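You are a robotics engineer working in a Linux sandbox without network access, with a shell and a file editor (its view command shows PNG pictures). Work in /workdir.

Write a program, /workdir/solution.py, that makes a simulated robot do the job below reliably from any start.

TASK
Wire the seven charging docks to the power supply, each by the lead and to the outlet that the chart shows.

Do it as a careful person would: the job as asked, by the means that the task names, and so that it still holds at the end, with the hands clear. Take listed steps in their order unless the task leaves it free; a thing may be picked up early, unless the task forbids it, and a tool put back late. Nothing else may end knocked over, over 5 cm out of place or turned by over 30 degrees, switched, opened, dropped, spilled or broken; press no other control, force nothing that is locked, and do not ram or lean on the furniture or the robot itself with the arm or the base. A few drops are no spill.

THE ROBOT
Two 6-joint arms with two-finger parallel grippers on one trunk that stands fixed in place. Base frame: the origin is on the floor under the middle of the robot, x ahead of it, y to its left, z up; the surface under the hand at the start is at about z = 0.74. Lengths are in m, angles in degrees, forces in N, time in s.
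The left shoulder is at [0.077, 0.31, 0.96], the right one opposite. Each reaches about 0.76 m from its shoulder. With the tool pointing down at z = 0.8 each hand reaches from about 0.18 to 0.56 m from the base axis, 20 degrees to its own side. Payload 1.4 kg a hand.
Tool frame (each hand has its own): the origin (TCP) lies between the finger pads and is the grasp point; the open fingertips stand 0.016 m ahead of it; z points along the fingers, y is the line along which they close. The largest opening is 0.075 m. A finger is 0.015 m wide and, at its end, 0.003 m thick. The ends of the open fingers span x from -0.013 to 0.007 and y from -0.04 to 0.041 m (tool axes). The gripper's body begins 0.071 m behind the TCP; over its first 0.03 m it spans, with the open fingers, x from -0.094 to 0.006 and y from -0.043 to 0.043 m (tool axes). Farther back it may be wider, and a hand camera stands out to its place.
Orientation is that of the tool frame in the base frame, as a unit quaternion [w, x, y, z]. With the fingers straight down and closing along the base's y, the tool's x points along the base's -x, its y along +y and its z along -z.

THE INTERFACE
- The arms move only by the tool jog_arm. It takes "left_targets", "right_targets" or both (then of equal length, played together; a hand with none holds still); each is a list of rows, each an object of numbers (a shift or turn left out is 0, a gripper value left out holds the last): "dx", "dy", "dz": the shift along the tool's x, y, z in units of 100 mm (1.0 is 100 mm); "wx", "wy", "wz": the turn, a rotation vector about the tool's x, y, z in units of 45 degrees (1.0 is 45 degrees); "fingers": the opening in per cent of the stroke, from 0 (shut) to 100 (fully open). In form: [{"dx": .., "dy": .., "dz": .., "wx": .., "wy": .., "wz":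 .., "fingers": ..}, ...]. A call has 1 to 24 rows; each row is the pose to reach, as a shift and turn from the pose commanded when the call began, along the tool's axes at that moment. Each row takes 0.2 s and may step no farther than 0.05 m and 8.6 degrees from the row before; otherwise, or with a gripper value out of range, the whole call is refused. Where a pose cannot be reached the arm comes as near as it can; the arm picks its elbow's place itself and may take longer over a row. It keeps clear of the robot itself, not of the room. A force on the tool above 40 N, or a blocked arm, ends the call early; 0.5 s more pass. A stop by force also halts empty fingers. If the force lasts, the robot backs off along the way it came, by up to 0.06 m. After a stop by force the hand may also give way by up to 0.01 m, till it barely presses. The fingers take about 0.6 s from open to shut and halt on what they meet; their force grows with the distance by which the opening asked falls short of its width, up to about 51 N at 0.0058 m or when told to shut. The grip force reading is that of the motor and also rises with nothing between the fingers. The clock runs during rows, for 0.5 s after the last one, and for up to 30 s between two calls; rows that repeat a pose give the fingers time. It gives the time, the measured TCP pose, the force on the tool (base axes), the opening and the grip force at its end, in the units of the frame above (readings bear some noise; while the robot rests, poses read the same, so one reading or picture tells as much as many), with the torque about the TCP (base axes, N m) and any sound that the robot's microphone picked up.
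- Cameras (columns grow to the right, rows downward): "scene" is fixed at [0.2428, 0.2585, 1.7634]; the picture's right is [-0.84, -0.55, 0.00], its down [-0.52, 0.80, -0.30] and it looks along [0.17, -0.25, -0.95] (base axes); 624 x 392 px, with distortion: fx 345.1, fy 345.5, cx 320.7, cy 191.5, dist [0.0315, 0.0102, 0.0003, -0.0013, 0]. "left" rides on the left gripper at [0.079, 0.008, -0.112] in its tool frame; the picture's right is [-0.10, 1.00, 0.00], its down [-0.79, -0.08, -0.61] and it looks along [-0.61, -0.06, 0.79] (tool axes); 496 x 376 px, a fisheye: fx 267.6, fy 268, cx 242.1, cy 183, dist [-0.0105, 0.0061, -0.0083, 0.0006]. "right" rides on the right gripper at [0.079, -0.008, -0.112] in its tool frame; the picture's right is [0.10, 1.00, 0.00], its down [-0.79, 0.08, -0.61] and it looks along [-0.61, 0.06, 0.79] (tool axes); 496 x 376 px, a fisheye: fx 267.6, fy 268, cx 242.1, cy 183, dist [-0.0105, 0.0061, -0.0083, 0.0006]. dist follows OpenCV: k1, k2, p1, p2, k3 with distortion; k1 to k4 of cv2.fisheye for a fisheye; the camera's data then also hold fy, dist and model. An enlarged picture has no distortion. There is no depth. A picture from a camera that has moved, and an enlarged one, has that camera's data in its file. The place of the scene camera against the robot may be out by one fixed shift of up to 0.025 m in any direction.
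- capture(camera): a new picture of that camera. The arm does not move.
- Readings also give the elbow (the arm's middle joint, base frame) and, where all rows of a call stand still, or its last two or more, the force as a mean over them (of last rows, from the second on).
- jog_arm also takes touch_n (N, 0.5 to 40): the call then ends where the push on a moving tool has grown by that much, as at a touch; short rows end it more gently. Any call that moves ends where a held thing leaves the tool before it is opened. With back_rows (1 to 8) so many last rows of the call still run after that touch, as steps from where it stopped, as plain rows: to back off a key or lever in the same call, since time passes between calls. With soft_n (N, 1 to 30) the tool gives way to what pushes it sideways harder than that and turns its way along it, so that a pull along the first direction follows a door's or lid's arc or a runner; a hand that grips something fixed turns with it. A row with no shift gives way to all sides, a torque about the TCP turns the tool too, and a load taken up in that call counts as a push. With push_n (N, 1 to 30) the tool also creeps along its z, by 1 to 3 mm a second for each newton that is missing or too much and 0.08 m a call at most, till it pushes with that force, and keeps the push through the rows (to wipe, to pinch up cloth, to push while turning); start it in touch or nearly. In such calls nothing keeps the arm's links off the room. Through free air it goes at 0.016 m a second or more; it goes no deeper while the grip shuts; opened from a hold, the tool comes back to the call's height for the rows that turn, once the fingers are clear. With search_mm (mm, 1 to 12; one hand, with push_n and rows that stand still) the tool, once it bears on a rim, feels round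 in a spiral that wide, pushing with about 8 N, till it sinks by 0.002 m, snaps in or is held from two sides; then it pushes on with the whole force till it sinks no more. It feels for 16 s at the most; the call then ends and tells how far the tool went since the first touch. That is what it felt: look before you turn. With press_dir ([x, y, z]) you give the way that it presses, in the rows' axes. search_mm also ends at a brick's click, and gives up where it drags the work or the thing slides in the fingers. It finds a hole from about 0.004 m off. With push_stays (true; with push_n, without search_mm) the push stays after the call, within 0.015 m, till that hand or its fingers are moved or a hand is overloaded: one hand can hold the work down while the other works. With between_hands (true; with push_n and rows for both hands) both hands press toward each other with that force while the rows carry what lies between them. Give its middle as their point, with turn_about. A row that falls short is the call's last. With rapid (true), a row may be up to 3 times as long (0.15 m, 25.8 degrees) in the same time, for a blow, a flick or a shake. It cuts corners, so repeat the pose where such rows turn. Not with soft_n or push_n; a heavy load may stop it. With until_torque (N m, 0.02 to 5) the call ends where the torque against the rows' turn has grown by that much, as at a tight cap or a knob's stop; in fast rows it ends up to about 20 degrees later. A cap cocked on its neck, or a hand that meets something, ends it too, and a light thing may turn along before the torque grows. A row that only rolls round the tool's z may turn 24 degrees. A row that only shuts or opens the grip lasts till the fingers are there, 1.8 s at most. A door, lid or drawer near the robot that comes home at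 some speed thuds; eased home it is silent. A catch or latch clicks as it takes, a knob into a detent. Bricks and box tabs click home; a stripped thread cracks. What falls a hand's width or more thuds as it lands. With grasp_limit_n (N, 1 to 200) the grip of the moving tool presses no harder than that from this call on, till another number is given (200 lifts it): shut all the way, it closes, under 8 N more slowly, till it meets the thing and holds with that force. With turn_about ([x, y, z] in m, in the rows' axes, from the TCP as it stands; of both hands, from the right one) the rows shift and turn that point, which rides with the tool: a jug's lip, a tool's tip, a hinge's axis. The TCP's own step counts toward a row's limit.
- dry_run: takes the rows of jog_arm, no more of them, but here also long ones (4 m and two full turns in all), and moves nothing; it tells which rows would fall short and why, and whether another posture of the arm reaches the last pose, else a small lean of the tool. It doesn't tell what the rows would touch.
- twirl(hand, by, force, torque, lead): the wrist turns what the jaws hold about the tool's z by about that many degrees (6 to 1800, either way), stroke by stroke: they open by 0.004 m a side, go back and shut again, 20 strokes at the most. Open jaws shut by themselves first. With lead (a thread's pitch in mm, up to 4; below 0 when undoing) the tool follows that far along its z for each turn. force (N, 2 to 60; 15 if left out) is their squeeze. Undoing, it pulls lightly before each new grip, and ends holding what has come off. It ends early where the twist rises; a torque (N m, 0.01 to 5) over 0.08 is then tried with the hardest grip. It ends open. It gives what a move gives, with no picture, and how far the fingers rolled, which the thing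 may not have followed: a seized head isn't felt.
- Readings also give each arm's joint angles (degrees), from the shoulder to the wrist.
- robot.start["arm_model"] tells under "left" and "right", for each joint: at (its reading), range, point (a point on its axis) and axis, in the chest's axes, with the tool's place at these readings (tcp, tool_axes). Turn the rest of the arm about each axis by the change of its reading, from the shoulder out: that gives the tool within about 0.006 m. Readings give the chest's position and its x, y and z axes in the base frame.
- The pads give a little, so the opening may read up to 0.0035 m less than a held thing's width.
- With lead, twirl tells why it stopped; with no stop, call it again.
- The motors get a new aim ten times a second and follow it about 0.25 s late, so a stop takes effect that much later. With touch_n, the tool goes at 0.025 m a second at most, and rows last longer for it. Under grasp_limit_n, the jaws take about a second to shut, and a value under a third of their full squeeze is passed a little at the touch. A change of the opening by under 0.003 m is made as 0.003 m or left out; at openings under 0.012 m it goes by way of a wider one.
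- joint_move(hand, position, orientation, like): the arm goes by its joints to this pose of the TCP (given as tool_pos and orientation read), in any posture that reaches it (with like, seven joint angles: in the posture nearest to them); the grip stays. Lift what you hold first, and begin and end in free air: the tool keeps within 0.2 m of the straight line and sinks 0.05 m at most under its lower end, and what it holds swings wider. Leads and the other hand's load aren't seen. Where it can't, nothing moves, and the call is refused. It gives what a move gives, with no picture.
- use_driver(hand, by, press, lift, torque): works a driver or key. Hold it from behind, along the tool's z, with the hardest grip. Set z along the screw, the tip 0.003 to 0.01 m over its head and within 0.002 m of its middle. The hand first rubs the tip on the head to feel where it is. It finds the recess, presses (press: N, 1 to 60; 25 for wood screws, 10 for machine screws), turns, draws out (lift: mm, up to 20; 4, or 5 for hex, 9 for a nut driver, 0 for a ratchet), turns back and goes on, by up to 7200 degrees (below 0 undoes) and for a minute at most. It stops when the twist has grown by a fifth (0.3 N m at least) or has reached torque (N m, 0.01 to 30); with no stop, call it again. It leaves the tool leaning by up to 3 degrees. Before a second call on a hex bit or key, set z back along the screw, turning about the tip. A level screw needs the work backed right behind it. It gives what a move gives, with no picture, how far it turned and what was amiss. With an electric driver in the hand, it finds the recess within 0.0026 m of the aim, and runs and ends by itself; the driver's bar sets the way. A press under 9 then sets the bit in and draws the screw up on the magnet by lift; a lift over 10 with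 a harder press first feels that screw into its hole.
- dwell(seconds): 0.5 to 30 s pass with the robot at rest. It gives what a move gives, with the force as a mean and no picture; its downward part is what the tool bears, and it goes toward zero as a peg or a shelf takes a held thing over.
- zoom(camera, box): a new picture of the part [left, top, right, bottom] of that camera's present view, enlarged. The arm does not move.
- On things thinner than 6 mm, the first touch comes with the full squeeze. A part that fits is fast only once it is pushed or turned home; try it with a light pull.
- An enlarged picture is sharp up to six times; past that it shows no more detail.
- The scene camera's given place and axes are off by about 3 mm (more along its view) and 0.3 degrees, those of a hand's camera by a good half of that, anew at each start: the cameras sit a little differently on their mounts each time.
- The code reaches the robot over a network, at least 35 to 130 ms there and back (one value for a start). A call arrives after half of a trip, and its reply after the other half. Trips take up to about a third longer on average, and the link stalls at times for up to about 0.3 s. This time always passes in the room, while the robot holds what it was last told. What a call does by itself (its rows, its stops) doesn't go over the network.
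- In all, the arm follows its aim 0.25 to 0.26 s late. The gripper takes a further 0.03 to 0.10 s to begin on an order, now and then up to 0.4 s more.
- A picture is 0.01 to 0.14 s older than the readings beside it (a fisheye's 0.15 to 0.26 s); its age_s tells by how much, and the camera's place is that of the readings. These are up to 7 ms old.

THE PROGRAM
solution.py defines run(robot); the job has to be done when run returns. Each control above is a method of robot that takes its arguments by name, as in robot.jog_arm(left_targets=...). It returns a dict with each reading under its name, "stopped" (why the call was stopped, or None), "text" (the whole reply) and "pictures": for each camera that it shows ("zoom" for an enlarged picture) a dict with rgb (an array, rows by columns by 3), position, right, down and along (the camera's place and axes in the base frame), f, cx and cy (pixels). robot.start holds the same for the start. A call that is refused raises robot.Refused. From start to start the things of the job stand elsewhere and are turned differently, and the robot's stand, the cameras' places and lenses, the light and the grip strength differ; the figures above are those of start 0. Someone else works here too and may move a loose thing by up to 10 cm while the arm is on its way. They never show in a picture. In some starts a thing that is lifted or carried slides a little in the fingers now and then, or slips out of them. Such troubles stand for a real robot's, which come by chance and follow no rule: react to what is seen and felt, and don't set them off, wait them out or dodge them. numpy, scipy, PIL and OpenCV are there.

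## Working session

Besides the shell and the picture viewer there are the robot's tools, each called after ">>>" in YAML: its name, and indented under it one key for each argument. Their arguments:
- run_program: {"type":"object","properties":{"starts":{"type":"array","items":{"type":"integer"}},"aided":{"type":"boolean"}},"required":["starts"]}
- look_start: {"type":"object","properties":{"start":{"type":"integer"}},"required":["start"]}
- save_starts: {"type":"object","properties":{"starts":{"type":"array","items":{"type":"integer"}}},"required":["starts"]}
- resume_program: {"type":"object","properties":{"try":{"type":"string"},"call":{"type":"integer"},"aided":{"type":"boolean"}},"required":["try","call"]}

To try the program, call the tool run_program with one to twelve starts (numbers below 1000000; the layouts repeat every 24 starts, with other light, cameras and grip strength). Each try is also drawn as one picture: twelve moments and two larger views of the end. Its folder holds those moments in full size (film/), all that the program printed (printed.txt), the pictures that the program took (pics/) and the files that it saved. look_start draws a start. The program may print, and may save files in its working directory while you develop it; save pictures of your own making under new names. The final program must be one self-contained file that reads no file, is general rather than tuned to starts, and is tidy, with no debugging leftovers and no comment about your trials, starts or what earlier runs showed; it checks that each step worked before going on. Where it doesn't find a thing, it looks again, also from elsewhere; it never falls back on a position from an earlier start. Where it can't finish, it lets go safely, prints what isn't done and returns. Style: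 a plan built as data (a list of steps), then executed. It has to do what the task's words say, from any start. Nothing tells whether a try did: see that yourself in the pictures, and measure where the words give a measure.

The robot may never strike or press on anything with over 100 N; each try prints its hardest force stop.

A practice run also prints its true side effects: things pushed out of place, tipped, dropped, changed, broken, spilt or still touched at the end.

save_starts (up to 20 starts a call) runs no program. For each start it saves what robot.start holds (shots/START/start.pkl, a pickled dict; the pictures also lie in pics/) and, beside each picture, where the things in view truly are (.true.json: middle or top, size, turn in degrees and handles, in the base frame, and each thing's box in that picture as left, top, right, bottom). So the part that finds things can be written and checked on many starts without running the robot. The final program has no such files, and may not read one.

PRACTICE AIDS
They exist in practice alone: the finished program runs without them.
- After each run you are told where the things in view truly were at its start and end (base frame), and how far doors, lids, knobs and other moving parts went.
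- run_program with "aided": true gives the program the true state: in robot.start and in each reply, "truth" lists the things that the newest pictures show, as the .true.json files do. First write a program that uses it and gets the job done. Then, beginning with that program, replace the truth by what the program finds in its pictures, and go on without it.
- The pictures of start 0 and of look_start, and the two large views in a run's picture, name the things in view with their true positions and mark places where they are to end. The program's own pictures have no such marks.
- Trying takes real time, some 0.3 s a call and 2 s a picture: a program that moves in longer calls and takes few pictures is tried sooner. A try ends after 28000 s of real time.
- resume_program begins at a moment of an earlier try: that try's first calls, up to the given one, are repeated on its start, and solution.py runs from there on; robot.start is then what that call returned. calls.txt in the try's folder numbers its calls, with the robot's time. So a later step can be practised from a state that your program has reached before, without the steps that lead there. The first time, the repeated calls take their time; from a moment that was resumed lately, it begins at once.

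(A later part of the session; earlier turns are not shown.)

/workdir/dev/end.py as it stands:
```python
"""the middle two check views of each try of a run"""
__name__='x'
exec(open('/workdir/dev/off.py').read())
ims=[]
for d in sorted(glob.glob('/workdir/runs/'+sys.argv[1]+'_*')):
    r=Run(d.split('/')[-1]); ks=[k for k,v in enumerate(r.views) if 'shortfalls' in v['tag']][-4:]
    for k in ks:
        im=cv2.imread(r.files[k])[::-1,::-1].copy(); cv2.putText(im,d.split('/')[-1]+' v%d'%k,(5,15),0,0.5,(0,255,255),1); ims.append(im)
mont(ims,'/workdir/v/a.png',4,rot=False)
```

>>> run_program:
  starts: [36,39,41,43,44,47]

```text
start 36: the program ran to its end; ended at 1001 s after 691 calls; force stops 0; side effects: none; picture: runs/019_start36/film.png
truly, at the start (base frame, m): red lead middle [0.393, 0.224, 0.743]; red plug middle [0.486, 0.26, 0.747], turned 125.0 degrees; red plug middle [0.512, 0.222, 0.747], turned 125.0 degrees; blue lead middle [0.281, 0.196, 0.743]; blue plug middle [0.397, 0.178, 0.747], turned 70.0 degrees; blue plug middle [0.381, 0.135, 0.747], turned 70.0 degrees; yellow lead middle [0.281, 0.078, 0.743]; yellow plug middle [0.397, 0.095, 0.747], turned 87.0 degrees; yellow plug middle [0.394, 0.049, 0.747], turned 87.0 degrees; green lead middle [0.347, 0.02, 0.743]; green plug middle [0.466, 0.003, 0.747], turned 54.0 degrees; green plug middle [0.439, -0.034, 0.747], turned 54.0 degrees; white lead middle [0.279, -0.092, 0.743]; white plug middle [0.396, -0.095, 0.747], turned 77.0 degrees; white plug middle [0.386, -0.14, 0.747], turned 77.0 degrees; orange lead middle [0.311, -0.22, 0.743]
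truly, at the end (base frame, m): red lead middle [0.445, 0.188, 0.768]; red plug middle [0.556, 0.16, 0.819], turned 90.0 degrees; red plug middle [0.481, 0.1, 0.764], turned 90.0 degrees; blue lead middle [0.422, -0.031, 0.805]; blue plug middle [0.556, -0.02, 0.819], turned 90.0 degrees; blue plug middle [0.481, 0.02, 0.764], turned 90.0 degrees; yellow lead middle [0.429, -0.081, 0.77]; yellow plug middle [0.556, -0.11, 0.819], turned 90.0 degrees; yellow plug middle [0.481, -0.14, 0.764], turned 90.0 degrees; green lead middle [0.44, 0.175, 0.782]; green plug middle [0.481, 0.06, 0.764], turned 89.0 degrees; green plug middle [0.556, 0.25, 0.819], turned 90.0 degrees; white lead middle [0.435, 0.065, 0.772]; white plug middle [0.481, -0.02, 0.764], turned 90.0 degrees; white plug middle [0.555, 0.07, 0.819], turned 90.0 degrees; orange lead middle [0.442, -0.231, 0.769]
81.5 h35.9 p4.9) strain 0.2 0.0132
[c625 v118]   haul (-33.8 34.6 80.9 h17.7 p4.3) strain 0.3 0.0132
[c626 v118]   haul (14.1 0.4 81.7 h0.0 p3.6) strain 0.3 0.0132
[c627 v118]   haul (16.7 -0.1 57.5 h-0.1 p3.8) strain 0.7 0.0132
[c630 v120] held (15.2 0.7 -12.5 h0.1 p-3.4) 0.63 heel [-12.11  -0.66  -5.09] expected [-11.52  -0.6   -5.47] w 0.0132
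[c630 v120] socket True [-0.   -0.2   1.95] tip [-12.72  -0.71  -2.06] bias [ 0.02 -0.04 -0.12 -0.46  0.15 -0.09] elbow 72
[c637 v120] near [-6.51 -0.98 -1.24]
[c638 v120] poke [7.68 0.54 0.41]
[c639 v120]   push (4, 4) [ 9.19  0.36 -0.14] 0.0132 
[c640 v120]   push (8, 11, 11) [13.75 -0.58  0.84] 0.0132 
[c641 v120]   stop: stopped in row 5 (right hand): the arm was blocked; the commanded pose is now the measured one
[c641 v120]   push (11, 15, 18, 20, 20) [14.46  0.14  0.28] 0.0132 
[c643 v120]   stop: stopped in row 8 (right hand): the arm was blocked; the commanded pose is now the measured one
[c643 v120]   push (12, 18, 23, 26, 26) [18.31  0.14  0.39] 0.0132 snap
[c647 v120] ===== check_all ()
[c658 v124] shortfalls {'battery dock': [-0.1, 0.0], 'mister dock': [-0.0, -0.0], 'outlet 1': [0.0, 0.2], 'outlet 2': [-0.2, -0.0], 'outlet 3': [-0.0, -0.0], 'outlet 4': [-0.0, 0.0], 'outlet 5': [-0.1, -0.0], 'outlet 6': [2.7, 2.8], 'outlet 7': [0.0, -0.0], 'pager dock': [-0.1], 'radio dock': [-0.1, -0.5], 'scanner dock': [0.3, 0.1], 'scrubber dock': [0.1, 0.0], 'torch dock': [0.0]} set()
[c658 v124] ===== reseat ('outlet 6', np.float64(0.002777388653981805))
[c666 v126] hover (-14.5 -80.4 0.1 h2.0 p1.8) 1.00 (-18.5 -80.2 2.9 h1.5 p-1.1) 0.98 (-20.0 -80.1 10.5 h-0.5 p0.1) 0.28
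[c670 v126] down 7.0 [ 3.43 -5.58  5.11]
[c671 v126] grip 0.013
[c672 v126]   push (4, 4) [11.98 -1.9   3.18] 0.013 
[c673 v126]   push (8, 11, 11) [15.13  0.31  4.03] 0.013 
[c674 v126]   stop: stopped in row 5 (left hand): the arm was blocked; the commanded pose is now the measured one
[c674 v126]   push (11, 15, 18, 20, 20) [14.65 -2.26  4.22] 0.0127 
[c676 v126]   push (0, 0) [ 9.   -5.89  3.99] 0.0127 
[c690 v130] shortfalls {'battery dock': [-0.3, -0.2], 'mister dock': [0.3, 0.0], 'outlet 1': [0.1, 0.2], 'outlet 2': [-0.1, 0.1], 'outlet 3': [-0.1, -0.2], 'outlet 4': [-0.0, -0.0], 'outlet 5': [-0.1, -0.1], 'outlet 6': [0.7, 1.0], 'outlet 7': [-0.0, -0.1], 'pager dock': [-0.0], 'radio dock': [-0.4, -0.4], 'scanner dock': [0.2, 0.0], 'scrubber dock': [0.1, -0.1], 'torch dock': [0.1]} set()
[c690 v130] ===== finish ()
real time 1038 in calls 991

start 39: the program ran to its end; ended at 1045 s after 705 calls; force stops 0; side effects: none; picture: runs/019_start39/film.png
truly, at the start (base frame, m): red lead middle [0.273, 0.183, 0.743]; red plug middle [0.351, 0.27, 0.747], turned 126.0 degrees; red plug middle [0.379, 0.233, 0.747], turned 126.0 degrees; blue lead middle [0.395, 0.216, 0.744]; blue plug middle [0.503, 0.259, 0.747], turned 101.0 degrees; blue plug middle [0.511, 0.213, 0.747], turned 101.0 degrees; yellow lead middle [0.305, 0.046, 0.743]; yellow plug middle [0.401, 0.113, 0.747], turned 114.0 degrees; yellow plug middle [0.419, 0.071, 0.747], turned 114.0 degrees; green lead middle [0.299, -0.029, 0.743]; green plug middle [0.407, 0.018, 0.747], turned 102.0 degrees; green plug middle [0.417, -0.027, 0.747], turned 102.0 degrees; white lead middle [0.328, -0.094, 0.743]; white plug middle [0.442, -0.066, 0.747], turned 93.0 degrees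; white plug middle [0.444, -0.112, 0.747], turned 93.0 degrees; orange lead middle [0.253, -0.158, 0.743]
truly, at the end (base frame, m): red lead middle [0.432, 0.166, 0.786]; red plug middle [0.481, 0.1, 0.764], turned 90.0 degrees; red plug middle [0.556, 0.16, 0.819], turned 90.0 degrees; blue lead middle [0.421, -0.02, 0.774]; blue plug middle [0.556, -0.02, 0.819], turned 110.0 degrees; blue plug middle [0.481, 0.02, 0.764], turned 90.0 degrees; yellow lead middle [0.426, -0.086, 0.769]; yellow plug middle [0.556, -0.11, 0.819], turned 90.0 degrees; yellow plug middle [0.481, -0.14, 0.764], turned 90.0 degrees; green lead middle [0.435, 0.175, 0.774]; green plug middle [0.481, 0.06, 0.764], turned 90.0 degrees; green plug middle [0.556, 0.25, 0.819], turned 90.0 degrees; white lead middle [0.421, 0.059, 0.768]; white plug middle [0.556, 0.07, 0.819], turned 90.0 degrees; white plug middle [0.481, -0.02, 0.764], turned 90.0 degrees; orange lead middle [0.424, -0.215, 0.767]
 (8, 11, 11) [10.94  1.13  0.97] 0.0136 
[c652 v116]   stop: stopped in row 5 (left hand): the arm was blocked; the commanded pose is now the measured one
[c652 v116]   push (11, 15, 18, 20, 20) [15.77 -0.13 -0.19] 0.0136 snap
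[c656 v116] ===== connect ('scrubber dock',)
[c660 v117] survey right -30 blue(-150.7 -35.1 -19.8 h-27.3 p-5.5)
[c662 v118] crossing 0
[c662 v118] choice insert right 0.02 (-149.3 -38.6 -19.6 h-29.5 p-2.0) 1 place (-149.3 -38.6 -19.6 h-29.5 p-2.0) hold (12.2 0.0 -12.3 h0.0 p-6.0)
[c665 v119] hover (-150.4 -37.6 -17.9 h-29.1 p0.5) 1.00 (-153.1 -36.3 -16.1 h-28.8 p-1.3) 1.00 (-158.4 -33.8 -12.5 h-28.3 p-4.8) 0.72 (-151.3 -37.1 -17.3 h-29.0 p0.1) 1.00
[c668 v119] down 2.4 [0.53 1.65 0.76]
[c669 v119] grip 0.0133
[c671 v120] held (15.4 -1.5 -12.9 h-0.4 p-4.2) 0.61 heel [-12.26   1.46  -4.87] expected [-8.55  0.   -4.87] w 0.0133
[c671 v120] fit True draped False
[c672 v120]   haul (-161.5 -29.2 80.6 h-28.6 p6.6) strain 0.2 0.0133
[c673 v120]   haul (-101.1 -17.4 83.5 h-19.2 p6.2) strain 0.5 0.0133
[c674 v120]   haul (-45.9 -8.4 82.2 h-9.4 p5.0) strain 0.4 0.0133
[c675 v120]   haul (13.7 1.4 81.2 h0.4 p3.9) strain 0.4 0.0133
[c676 v120]   haul (14.6 2.4 58.0 h0.5 p4.2) strain 0.2 0.0133
[c679 v122] held (16.1 -1.4 -13.3 h-0.5 p-3.6) 0.56 heel [-13.04   1.31  -4.43] expected [-12.26   1.46  -4.87] w 0.0133
[c679 v122] socket True [ 0.   -0.28  1.19] tip [-11.84  -1.32  -3.36] bias [-0.08 -0.06 -0.25 -0.17 -0.02 -0.08] elbow 73
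[c683 v122] near [-3.87 -0.46  0.32]
[c684 v122] poke [ 8.07  2.52 -0.04]
[c685 v122]   push (4, 4) [9.45 1.38 1.69] 0.0133 
[c686 v122]   push (8, 11, 11) [15.21  0.52  1.09] 0.0133 
[c687 v122]   stop: stopped in row 5 (right hand): the arm was blocked; the commanded pose is now the measured one
[c687 v122]   push (11, 15, 18, 20, 20) [14.11  0.05  0.21] 0.0133 
[c689 v122]   stop: stopped in row 8 (right hand): the arm was blocked; the commanded pose is now the measured one
[c689 v122]   push (12, 18, 23, 26, 26) [19.13 -0.07  1.12] 0.0133 snap
[c693 v122] ===== check_all ()
[c704 v126] shortfalls {'battery dock': [0.0, -0.1], 'mister dock': [0.4, 0.1], 'outlet 1': [0.1, 0.1], 'outlet 2': [-0.3, 0.0], 'outlet 3': [-0.1, -0.1], 'outlet 4': [-0.0, 0.0], 'outlet 5': [-0.2, -0.1], 'outlet 6': [-0.4, -0.0], 'outlet 7': [0.1, -0.1], 'pager dock': [0.1], 'radio dock': [-0.1, -0.4], 'scanner dock': [0.4, 0.3], 'scrubber dock': [0.3, 0.4], 'torch dock': [0.0]} set()
[c704 v126] ===== finish ()
real time 1115 in calls 1070

start 41: the program ran to its end; ended at 1158 s after 741 calls; force stops 0; side effects: none; picture: runs/019_start41/film.png
truly, at the start (base frame, m): red lead middle [0.386, 0.167, 0.744]; red plug middle [0.492, 0.193, 0.747], turned 87.0 degrees; red plug middle [0.509, 0.143, 0.747], turned 88.0 degrees; blue lead middle [0.293, 0.168, 0.743]; blue plug middle [0.403, 0.126, 0.747], turned 60.0 degrees; blue plug middle [0.379, 0.088, 0.747], turned 58.0 degrees; yellow lead middle [0.306, 0.074, 0.743]; yellow plug middle [0.417, 0.035, 0.747], turned 59.0 degrees; yellow plug middle [0.393, -0.005, 0.747], turned 59.0 degrees; green lead middle [0.308, -0.086, 0.743]; green plug middle [0.421, -0.056, 0.747], turned 93.0 degrees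; green plug middle [0.424, -0.102, 0.747], turned 93.0 degrees; white lead middle [0.318, -0.163, 0.743]; white plug middle [0.434, -0.145, 0.747], turned 88.0 degrees; white plug middle [0.432, -0.191, 0.747], turned 88.0 degrees; orange lead middle [0.298, -0.281, 0.743]
truly, at the end (base frame, m): red lead middle [0.427, 0.127, 0.771]; red plug middle [0.554, 0.11, 0.819], turned 89.0 degrees; red plug middle [0.481, 0.05, 0.764], turned 90.0 degrees; blue lead middle [0.422, -0.087, 0.771]; blue plug middle [0.48, -0.029, 0.765], turned 89.0 degrees; blue plug middle [0.556, -0.07, 0.819], turned 91.0 degrees; yellow lead middle [0.426, -0.132, 0.771]; yellow plug middle [0.555, -0.159, 0.819], turned 88.0 degrees; yellow plug middle [0.481, -0.19, 0.764], turned 90.0 degrees; green lead middle [0.432, 0.124, 0.779]; green plug middle [0.48, 0.01, 0.764], turned 89.0 degrees; green plug middle [0.556, 0.2, 0.819], turned 91.0 degrees; white lead middle [0.436, 0.016, 0.768]; white plug middle [0.481, -0.07, 0.764], turned 90.0 degrees; white plug middle [0.555, 0.021, 0.818], turned 88.0 degrees; orange lead middle [0.425, -0.265, 0.766]
c677 v133] put red (-140.0 90.0 -17.5 h0.0 p0.0)
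[c678 v133]   haul (-113.8 85.3 43.3 h2.5 p5.4) strain 5.1 0.0133
[c679 v133] TROUBLE the red lead is snagged
[c693 v137] shortfalls {'battery dock': [-0.0, -0.2], 'mister dock': [0.1, 0.0], 'outlet 2': [-0.2, -0.1], 'outlet 3': [-0.2, 0.0], 'outlet 4': [-0.2, -0.2], 'outlet 5': [-0.0, 0.0], 'outlet 6': [-0.0, 0.1], 'outlet 7': [-0.0, -0.1], 'pager dock': [0.1], 'radio dock': [0.1, 0.0], 'scanner dock': [0.6, 1.4], 'scrubber dock': [-0.1, 0.2], 'torch dock': [-0.3]} {'outlet 1'}
[c693 v137] ===== connect ('outlet 1',)
[c696 v138] survey left 90 red(-95.9 101.9 -18.7 h-67.3 p0.5)
[c698 v139] crossing 105
[c698 v139] choice insert left 0.43 (-91.1 100.6 -19.1 h-67.7 p-1.3) 1 place (-91.1 100.6 -19.1 h-67.7 p-1.3) hold (15.0 0.0 -11.0 h0.0 p0.0)
[c701 v140] hover (-92.2 97.0 -18.2 h-68.1 p0.8) 0.86 (-93.9 101.8 -14.7 h-68.3 p-2.6) 0.84 (-96.7 109.2 -9.8 h-67.7 p-5.4) 0.70 (-92.1 96.8 -18.3 h-68.0 p1.1) 0.86
[c706 v140] down 5.7 [ 5.55 -2.41  4.56]
[c707 v140] grip 0.0136
[c709 v141] held (8.2 -0.3 -17.0 h2.9 p-3.0) 0.76 heel [-5.36  0.53 -0.14] expected [-6.34  0.   -0.39] w 0.0134
[c709 v141] fit True draped False
[c710 v141]   haul (-106.0 145.0 85.7 h-68.1 p2.5) strain 0.1 0.0134
[c711 v141]   haul (-54.3 118.7 86.2 h-3.3 p2.9) strain 0.1 0.0136
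[c712 v141]   haul (-52.9 121.1 46.2 h-2.7 p2.9) strain 0.1 0.0136
[c713 v141]   haul (-55.2 118.7 5.7 h-3.2 p2.8) strain 0.3 0.0136
[c716 v143] held (8.0 -0.3 -16.8 h2.4 p-2.6) 0.74 heel [-5.2   0.56 -0.26] expected [-5.36  0.53 -0.14] w 0.0136
[c716 v143] socket True [-0.    1.17  0.45] tip [-12.67  -1.     0.81] bias [-0.17  0.16 -0.44 -0.05  0.   -0.03] elbow 105
[c722 v143] near [-3.46 -0.6   0.15]
[c723 v143] poke [ 4.09  0.03 -1.24]
[c724 v143]   push (4, 4) [5.51 0.55 0.12] 0.0136 
[c725 v143]   push (8, 11, 11) [9.39 1.67 1.6 ] 0.0136 
[c726 v143]   stop: stopped in row 5 (left hand): the arm was blocked; the commanded pose is now the measured one
[c726 v143]   push (11, 15, 18, 20, 20) [14.36 -0.46  0.53] 0.0136 snap
[c740 v147] shortfalls {'battery dock': [0.0, -0.1], 'mister dock': [0.1, -0.1], 'outlet 1': [-0.3, -0.4], 'outlet 2': [-0.1, 0.0], 'outlet 3': [-0.1, 0.1], 'outlet 4': [-0.1, -0.2], 'outlet 5': [-0.0, 0.1], 'outlet 6': [-0.3, 0.1], 'outlet 7': [0.0, -0.1], 'pager dock': [0.0], 'radio dock': [0.4, 0.2], 'scanner dock': [0.8, 1.2], 'scrubber dock': [-0.1, 0.3], 'torch dock': [-0.4]} set()
[c740 v147] ===== finish ()
real time 1178 in calls 1122

start 43: the program ran to its end; ended at 1197 s after 769 calls; force stops 0; side effects: none; picture: runs/019_start43/film.png
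truly, at the start (base frame, m): red lead middle [0.391, 0.122, 0.744]; red plug middle [0.49, 0.184, 0.747], turned 110.0 degrees; red plug middle [0.507, 0.142, 0.747], turned 111.0 degrees; blue lead middle [0.356, 0.1, 0.746]; blue plug middle [0.474, 0.084, 0.748], turned 75.0 degrees; blue plug middle [0.456, 0.038, 0.747], turned 69.0 degrees; yellow lead middle [0.288, -0.03, 0.743]; yellow plug middle [0.403, -0.013, 0.747], turned 87.0 degrees; yellow plug middle [0.401, -0.059, 0.747], turned 87.0 degrees; green lead middle [0.309, -0.113, 0.743]; green plug middle [0.425, -0.1, 0.747], turned 85.0 degrees; green plug middle [0.421, -0.146, 0.747], turned 85.0 degrees; white lead middle [0.306, -0.234, 0.743]; white plug middle [0.413, -0.189, 0.747], turned 99.0 degrees; white plug middle [0.423, -0.234, 0.747], turned 104.0 degrees; orange lead middle [0.26, -0.3, 0.745]
truly, at the end (base frame, m): red lead middle [0.458, -0.019, 0.791]; red plug middle [0.555, 0.06, 0.819], turned 90.0 degrees; red plug middle [0.479, 0.0, 0.763], turned 90.0 degrees; blue lead middle [0.447, -0.092, 0.773]; blue plug middle [0.481, -0.08, 0.765], turned -91.0 degrees; blue plug middle [0.556, -0.12, 0.818], turned 81.0 degrees; yellow lead middle [0.425, -0.183, 0.775]; yellow plug middle [0.556, -0.21, 0.819], turned 90.0 degrees; yellow plug middle [0.481, -0.24, 0.764], turned 90.0 degrees; green lead middle [0.427, 0.062, 0.799]; green plug middle [0.481, -0.04, 0.764], turned 91.0 degrees; green plug middle [0.555, 0.149, 0.819], turned 92.0 degrees; white lead middle [0.437, -0.034, 0.766]; white plug middle [0.481, -0.12, 0.764], turned 90.0 degrees; white plug middle [0.555, -0.03, 0.818], turned 90.0 degrees; orange lead middle [0.442, -0.314, 0.771]
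 draped False
[c711 v131]   haul (-94.0 125.6 84.4 h-64.2 p-4.2) strain 0.4 0.0135
[c712 v131]   haul (-55.3 78.8 82.0 h-0.4 p4.0) strain 0.3 0.0135
[c713 v131]   haul (-56.9 82.2 42.0 h-0.1 p3.8) strain 0.5 0.0135
[c714 v131]   haul (-53.7 78.0 4.2 h-0.6 p4.5) strain 0.4 0.0135
[c717 v133] held (8.6 -1.2 -12.9 h-0.0 p-5.2) 0.72 heel [-5.43  1.17 -4.48] expected [-7.26  1.14 -3.57] w 0.0135
[c717 v133] socket True [ 0.   -0.28  0.86] tip [-16.95   0.02  -2.69] bias [-0.08 -0.06 -0.55 -0.14  0.22 -0.01] elbow 104
[c724 v133] near [-4.43 -0.76 -0.64]
[c725 v133] poke [ 4.33 -0.27 -0.56]
[c726 v133]   push (4, 4) [ 6.32 -1.09  0.82] 0.0135 
[c727 v133]   push (8, 11, 11) [10.   -2.42  2.35] 0.0135 
[c728 v133]   stop: stopped in row 5 (right hand): the arm was blocked; the commanded pose is now the measured one
[c728 v133]   push (11, 15, 18, 20, 20) [10.91 -0.39  0.9 ] 0.0135 
[c730 v133]   stop: stopped in row 8 (right hand): the arm was blocked; the commanded pose is now the measured one
[c730 v133]   push (12, 18, 23, 26, 26) [15.61 -0.35  1.5 ] 0.0135 snap
[c734 v133] ===== reseat ('scanner dock', np.float64(0.0034400781176857353))
[c741 v135] hover (58.3 90.6 55.7 h-1.9 p1.9) 1.00 (55.1 90.5 57.9 h-1.6 p-0.4) 1.00 (55.6 90.3 65.9 h0.3 p0.6) 0.22
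[c744 v135] down -1.8 [-1.5  -1.24 -1.81]
[c745 v135] grip 0.0135
[c746 v135]   push (4, 4) [ 8.75 -0.35  2.04] 0.0135 
[c747 v135]   push (8, 11, 11) [10.67 -2.2   2.98] 0.0135 
[c748 v135]   stop: stopped in row 5 (right hand): the arm was blocked; the commanded pose is now the measured one
[c748 v135]   push (11, 15, 18, 20, 20) [12.33  0.16  2.58] 0.0135 
[c750 v135]   stop: stopped in row 8 (right hand): the arm was blocked; the commanded pose is now the measured one
[c750 v135]   push (12, 18, 23, 26, 26) [13.53 -0.51  3.54] 0.0135 
[c752 v135]   push (0, 0) [8.22 4.14 2.36] 0.0135 
[c753 v135]   stop: stopped in row 10 (right hand): the arm was blocked; the commanded pose is now the measured one
[c753 v135]   push (10, 18, 24, 28, 31, 31) [12.86 -0.48  3.2 ] 0.0135 
[c768 v139] shortfalls {'battery dock': [0.1, -0.1], 'mister dock': [0.1, 0.0], 'outlet 1': [1.9, 2.1], 'outlet 2': [-0.2, -0.8], 'outlet 3': [-0.1, -0.2], 'outlet 4': [0.0, 0.2], 'outlet 5': [-0.0, -0.0], 'outlet 6': [-0.3, 0.1], 'outlet 7': [-0.0, -0.1], 'pager dock': [-0.2], 'radio dock': [-0.3, 0.1], 'scanner dock': [0.6, 0.6], 'scrubber dock': [0.2, 0.4], 'torch dock': [0.0]} set()
[c768 v139] ===== finish ()
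real time 1374 in calls 1321

start 44: the program ran to its end; ended at 977 s after 646 calls; force stops 0; side effects: none; picture: runs/019_start44/film.png
truly, at the start (base frame, m): red lead middle [0.411, 0.076, 0.743]; red plug middle [0.519, 0.114, 0.747], turned 104.0 degrees; red plug middle [0.53, 0.07, 0.747], turned 104.0 degrees; blue lead middle [0.265, 0.03, 0.743]; blue plug middle [0.382, 0.037, 0.747], turned 82.0 degrees; blue plug middle [0.376, -0.008, 0.747], turned 82.0 degrees; yellow lead middle [0.294, -0.104, 0.743]; yellow plug middle [0.404, -0.064, 0.747], turned 98.0 degrees; yellow plug middle [0.41, -0.11, 0.747], turned 98.0 degrees; green lead middle [0.311, -0.18, 0.743]; green plug middle [0.425, -0.153, 0.747], turned 92.0 degrees; green plug middle [0.426, -0.199, 0.747], turned 92.0 degrees; white lead middle [0.271, -0.288, 0.745]; white plug middle [0.382, -0.246, 0.747], turned 101.0 degrees; white plug middle [0.387, -0.29, 0.748], turned 96.0 degrees; orange lead middle [0.312, -0.329, 0.743]
truly, at the end (base frame, m): red lead middle [0.428, 0.026, 0.768]; red plug middle [0.556, 0.01, 0.819], turned 90.0 degrees; red plug middle [0.481, -0.05, 0.764], turned 90.0 degrees; blue lead middle [0.414, -0.159, 0.793]; blue plug middle [0.556, -0.17, 0.819], turned 90.0 degrees; blue plug middle [0.481, -0.13, 0.764], turned 90.0 degrees; yellow lead middle [0.43, -0.222, 0.791]; yellow plug middle [0.556, -0.259, 0.819], turned 88.0 degrees; yellow plug middle [0.48, -0.289, 0.764], turned 87.0 degrees; green lead middle [0.436, 0.024, 0.777]; green plug middle [0.481, -0.09, 0.764], turned 90.0 degrees; green plug middle [0.556, 0.1, 0.819], turned 90.0 degrees; white lead middle [0.434, -0.085, 0.772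]; white plug middle [0.481, -0.17, 0.764], turned 89.0 degrees; white plug middle [0.556, -0.08, 0.819], turned 90.0 degrees; orange lead middle [0.424, -0.366, 0.768]
 -17.4 h-98.4 p3.5) 0.39 (-132.0 -40.1 -14.1 h-98.8 p1.1) 1.00 (-131.1 -35.7 -11.4 h-99.0 p-1.4) 0.87 (-132.4 -42.1 -15.3 h-98.8 p2.3) 1.00
[c591 v105] down 2.5 [ 2.73 -3.14  0.12]
[c592 v105] grip 0.0136
[c594 v106] held (9.0 1.8 -14.2 h-0.8 p0.5) 0.74 heel [-6.18 -1.86 -2.63] expected [-6.36  0.   -2.4 ] w 0.0136
[c594 v106] fit False draped False
[c594 v106] put blue (-110.0 30.0 -17.5 h0.0 p0.0)
[c595 v106]   haul (-105.5 23.7 28.3 h0.4 p-0.3) strain 0.4 0.0136
[c596 v106]   haul (-106.2 27.2 -1.2 h1.1 p-0.3) strain 0.5 0.0136
[c604 v107] survey right 30 blue(-85.1 -29.3 -19.2 h-45.2 p-6.0)
[c606 v108] crossing 35
[c606 v108] choice insert right 0.08 (-86.2 -29.7 -19.8 h-48.2 p-1.8) 1 place (-86.2 -29.7 -19.8 h-48.2 p-1.8) hold (9.0 0.0 -11.0 h0.0 p0.0)
[c609 v109] hover (-86.7 -30.7 -19.0 h-47.9 p-0.2) 1.00 (-88.8 -28.5 -16.7 h-47.8 p-2.6) 1.00 (-93.0 -24.0 -12.2 h-47.8 p-6.8) 0.65 (-86.9 -30.5 -18.8 h-47.9 p-0.4) 1.00
[c611 v109] down 0.1 [-1.64 -0.33  0.11]
[c612 v109] grip 0.0133
[c614 v110] held (12.3 -0.7 -10.4 h0.2 p2.8) 0.67 heel [-9.83  0.78 -5.96] expected [-6.79  0.   -5.85] w 0.0133
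[c614 v110] fit True draped False
[c615 v110]   haul (-113.2 -9.4 78.4 h-49.5 p3.1) strain 3.4 0.0133
[c616 v110]   haul (-53.0 1.6 79.7 h-23.9 p-1.1) strain 0.2 0.0133
[c617 v110]   haul (15.9 3.0 80.7 h0.1 p-3.4) strain 0.7 0.0133
[c618 v110]   haul (18.4 1.7 57.0 h0.3 p-2.7) strain 0.6 0.0133
[c621 v112] held (11.6 -0.8 -10.0 h-0.1 p2.6) 0.8 heel [-9.1   0.77 -6.44] expected [-9.83  0.78 -5.96] w 0.0133
[c621 v112] socket True [-0.   -0.52  0.8 ] tip [-15.88   0.43  -2.18] bias [ 0.11  0.11 -0.58 -0.19  0.05  0.05] elbow 93
[c626 v112] near [-4.06  0.01  0.18]
[c627 v112] poke [ 2.41 -1.69 -4.81]
[c628 v112]   push (4, 4) [ 6.67 -0.31  0.48] 0.0133 
[c629 v112]   push (8, 11, 11) [11.37 -1.52  1.79] 0.0133 
[c630 v112]   stop: stopped in row 5 (right hand): the arm was blocked; the commanded pose is now the measured one
[c630 v112]   push (11, 15, 18, 20, 20) [15.66 -0.19  1.26] 0.0133 snap
[c634 v112] ===== check_all ()
[c645 v116] shortfalls {'battery dock': [-0.1, -0.1], 'mister dock': [0.1, -0.1], 'outlet 1': [0.1, 0.0], 'outlet 2': [-0.1, 0.0], 'outlet 3': [0.0, 0.1], 'outlet 4': [-0.1, 0.1], 'outlet 5': [-0.0, -0.1], 'outlet 6': [-0.3, -0.1], 'outlet 7': [0.4, 0.3], 'pager dock': [-0.1], 'radio dock': [-0.2, -0.1], 'scanner dock': [0.2, 0.2], 'scrubber dock': [0.0, -0.1], 'torch dock': [0.1]} set()
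[c645 v116] ===== finish ()
real time 987 in calls 942

start 47: the program ran to its end; ended at 1319 s after 876 calls; force stops 0; side effects: none; picture: runs/019_start47/film.png
truly, at the start (base frame, m): red lead middle [0.387, 0.275, 0.743]; red plug middle [0.502, 0.295, 0.747], turned 89.0 degrees; red plug middle [0.501, 0.249, 0.747], turned 89.0 degrees; blue lead middle [0.359, 0.122, 0.748]; blue plug middle [0.454, 0.188, 0.747], turned 113.0 degrees; blue plug middle [0.472, 0.147, 0.747], turned 113.0 degrees; yellow lead middle [0.299, 0.15, 0.743]; yellow plug middle [0.407, 0.105, 0.747], turned 56.0 degrees; yellow plug middle [0.381, 0.067, 0.747], turned 56.0 degrees; green lead middle [0.345, 0.036, 0.743]; green plug middle [0.465, 0.047, 0.747], turned 74.0 degrees; green plug middle [0.452, 0.003, 0.747], turned 74.0 degrees; white lead middle [0.349, -0.122, 0.743]; white plug middle [0.451, -0.065, 0.747], turned 108.0 degrees; white plug middle [0.465, -0.108, 0.747], turned 108.0 degrees; orange lead middle [0.355, -0.211, 0.743]
truly, at the end (base frame, m): red lead middle [0.424, 0.17, 0.775]; red plug middle [0.481, 0.1, 0.764], turned -90.0 degrees; red plug middle [0.556, 0.16, 0.819], turned -90.0 degrees; blue lead middle [0.42, -0.017, 0.774]; blue plug middle [0.555, -0.02, 0.82], turned 90.0 degrees; blue plug middle [0.481, 0.02, 0.764], turned 90.0 degrees; yellow lead middle [0.436, -0.067, 0.783]; yellow plug middle [0.556, -0.11, 0.819], turned 89.0 degrees; yellow plug middle [0.48, -0.139, 0.764], turned 87.0 degrees; green lead middle [0.434, 0.173, 0.79]; green plug middle [0.48, 0.061, 0.765], turned 89.0 degrees; green plug middle [0.556, 0.25, 0.819], turned 91.0 degrees; white lead middle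 [0.433, 0.062, 0.781]; white plug middle [0.481, -0.02, 0.764], turned 90.0 degrees; white plug middle [0.556, 0.07, 0.819], turned 91.0 degrees; orange lead middle [0.425, -0.21, 0.766]
[c813 v154]   haul (19.9 -269.6 56.2 h0.2 p-1.7) strain 0.1 0.0134
[c816 v156] held (10.5 -0.3 -12.2 h-0.1 p2.0) 0.67 heel [-7.87  0.26 -4.37] expected [-7.64  0.3  -4.54] w 0.0134
[c816 v156] socket True [-0.   -0.06  0.07] tip [-12.69   0.27   0.43] bias [-0.04  0.03 -0.27 -0.16 -0.03 -0.02] elbow 97
[c821 v156] near [-4.63  0.32 -0.27]
[c822 v156] poke [ 4.32  0.12 -1.17]
[c823 v156]   push (4, 4) [ 6.69  0.97 -0.05] 0.0134 
[c824 v156]   push (8, 11, 11) [11.72  0.99  0.96] 0.0134 
[c825 v156]   stop: stopped in row 5 (right hand): the arm was blocked; the commanded pose is now the measured one
[c825 v156]   push (11, 15, 18, 20, 20) [15.22  0.91  0.35] 0.0134 snap
[c840 v160] shortfalls {'battery dock': [2.3, 2.5], 'mister dock': [-0.3, 0.1], 'outlet 1': [0.0, 0.2], 'outlet 2': [0.0, 0.1], 'outlet 3': [-0.1, -0.1], 'outlet 4': [0.0, 0.1], 'outlet 5': [-0.2, 0.2], 'outlet 6': [-0.2, -0.0], 'outlet 7': [0.1, -0.0], 'pager dock': [-0.3], 'radio dock': [-0.3, -0.2], 'scanner dock': [0.2, 0.1], 'scrubber dock': [0.1, -0.1], 'torch dock': [0.1]} set()
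[c840 v160] ===== reseat ('battery dock', np.float64(0.0023736337926981987))
[c847 v162] hover (59.6 -178.8 54.0 h-2.6 p1.7) 1.00 (54.2 -179.3 57.6 h-1.9 p-1.9) 0.74 (56.0 -179.5 66.1 h-0.2 p0.5) 0.27
[c851 v162] down -0.0 [-2.28 -0.37 -0.04]
[c852 v162] grip 0.0134
[c853 v162]   push (4, 4) [ 9.96 -0.44  0.02] 0.0132 
[c854 v162]   push (8, 11, 11) [11.94 -0.53  1.45] 0.0132 
[c855 v162]   stop: stopped in row 5 (right hand): the arm was blocked; the commanded pose is now the measured one
[c855 v162]   push (11, 15, 18, 20, 20) [12.04 -0.31  0.95] 0.0132 
[c857 v162]   stop: stopped in row 9 (right hand): the arm was blocked; the commanded pose is now the measured one
[c857 v162]   push (12, 18, 23, 26, 26) [12.14 -0.3   1.04] 0.0132 
[c859 v162]   push (0, 0) [9.   2.45 0.65] 0.0132 
[c860 v162]   stop: stopped in row 10 (right hand): the arm was blocked; the commanded pose is now the measured one
[c860 v162]   push (10, 18, 24, 28, 31, 31) [12.46 -0.33  2.26] 0.0132 
[c875 v166] shortfalls {'battery dock': [0.4, 0.7], 'mister dock': [-0.2, -0.0], 'outlet 1': [0.0, 0.3], 'outlet 2': [0.0, 0.1], 'outlet 3': [-0.2, -0.0], 'outlet 4': [-0.0, 0.1], 'outlet 5': [-0.3, 0.0], 'outlet 6': [-0.3, -0.1], 'outlet 7': [0.1, -0.1], 'pager dock': [-0.4], 'radio dock': [-0.5, -0.3], 'scanner dock': [0.2, 0.1], 'scrubber dock': [0.0, -0.0], 'torch dock': [0.1]} set()
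[c875 v166] ===== finish ()
real time 1390 in calls 1330
```

```bash
cd /workdir; dev/sum.sh 019; python3 dev/end.py 019
```

```text
## 019_start36 MODE A
 o1@19~. radio@25~. o2@31.. torch@38.. o4@45. scanner@51~. o6@57. pager@63. o5@69. battery@75.[v82 purple has shifted in fingers] battery@82+put. o7@93. mister@99. o3@105. scrubber@111+tug. check_all:@120 reseat:o6 np.float6@124
## 019_start39 MODE A
 o1@19~. radio@25..[v33 red has shifted in fingers] radio@33. o2@40. torch@46. o4@52.[v59 white has shifted in fingers] o4@59. scanner@66~. o6@73.. pager@80. o5@86+DRAW. battery@92. o7@98+DRAW. mister@104. o3@110+DRAW. scrubber@116. check_all:@122
## 019_start41 MODE A
 o1@19~. radio@25~. o2@31. torch@37. o4@43. scanner@49+put~. o6@59. pager@65. o5@71. battery@77. o7@83. mister@89. o3@96+DRAW. scrubber@102. check_all:@108 o1@112+tug[v115 red cable is no longer where it was] o1@115+tug[v118 red cable is no longer where it was] o1@122+tug[v125 red cable is no longer where it was] o1@125+put+wide+put[v133 red lead is snagged] o1@137.
## 019_start43 MODE A
 o1@19~. radio@25~. o2@31. torch@37.. o4@44. scanner@50~. o6@56. pager@62. o5@68+DRAW. battery@74+put. o7@84. mister@90. o3@96+DRAW. scrubber@102+tug[v105 blue lead is snagged] scrubber@105. check_all:@111 o2@115+tug[v124 green has shifted in fingers] o2@124. reseat:scanner np.f@133
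## 019_start44 MODE A
 o1@15~. radio@21~.. o2@28. torch@34+put+put. o4@48. scanner@54~. o6@60. pager@66. o5@72+DRAW. battery@78. o7@84. mister@90. o3@96+DRAW. scrubber@102+put. check_all:@112
## 019_start47 MODE A
 o1@19~.[v26 red has shifted in fingers] o1@26~. radio@33~. o2@42. torch@48. o4@54. scanner@60~.[v67 white has shifted in fingers] scanner@67~...[v77 white has shifted in fingers] scanner@77~. o6@84. pager@90. o5@96+DRAW. battery@102. o7@108. mister@114+tug. o3@123+DRAW. scrubber@129+tug[v132 fingers missed blue cable] scrubber@132. check_all:@139 pager@143[v149 orange has shifted in fingers] pager@149. reseat:battery np.f@160
```

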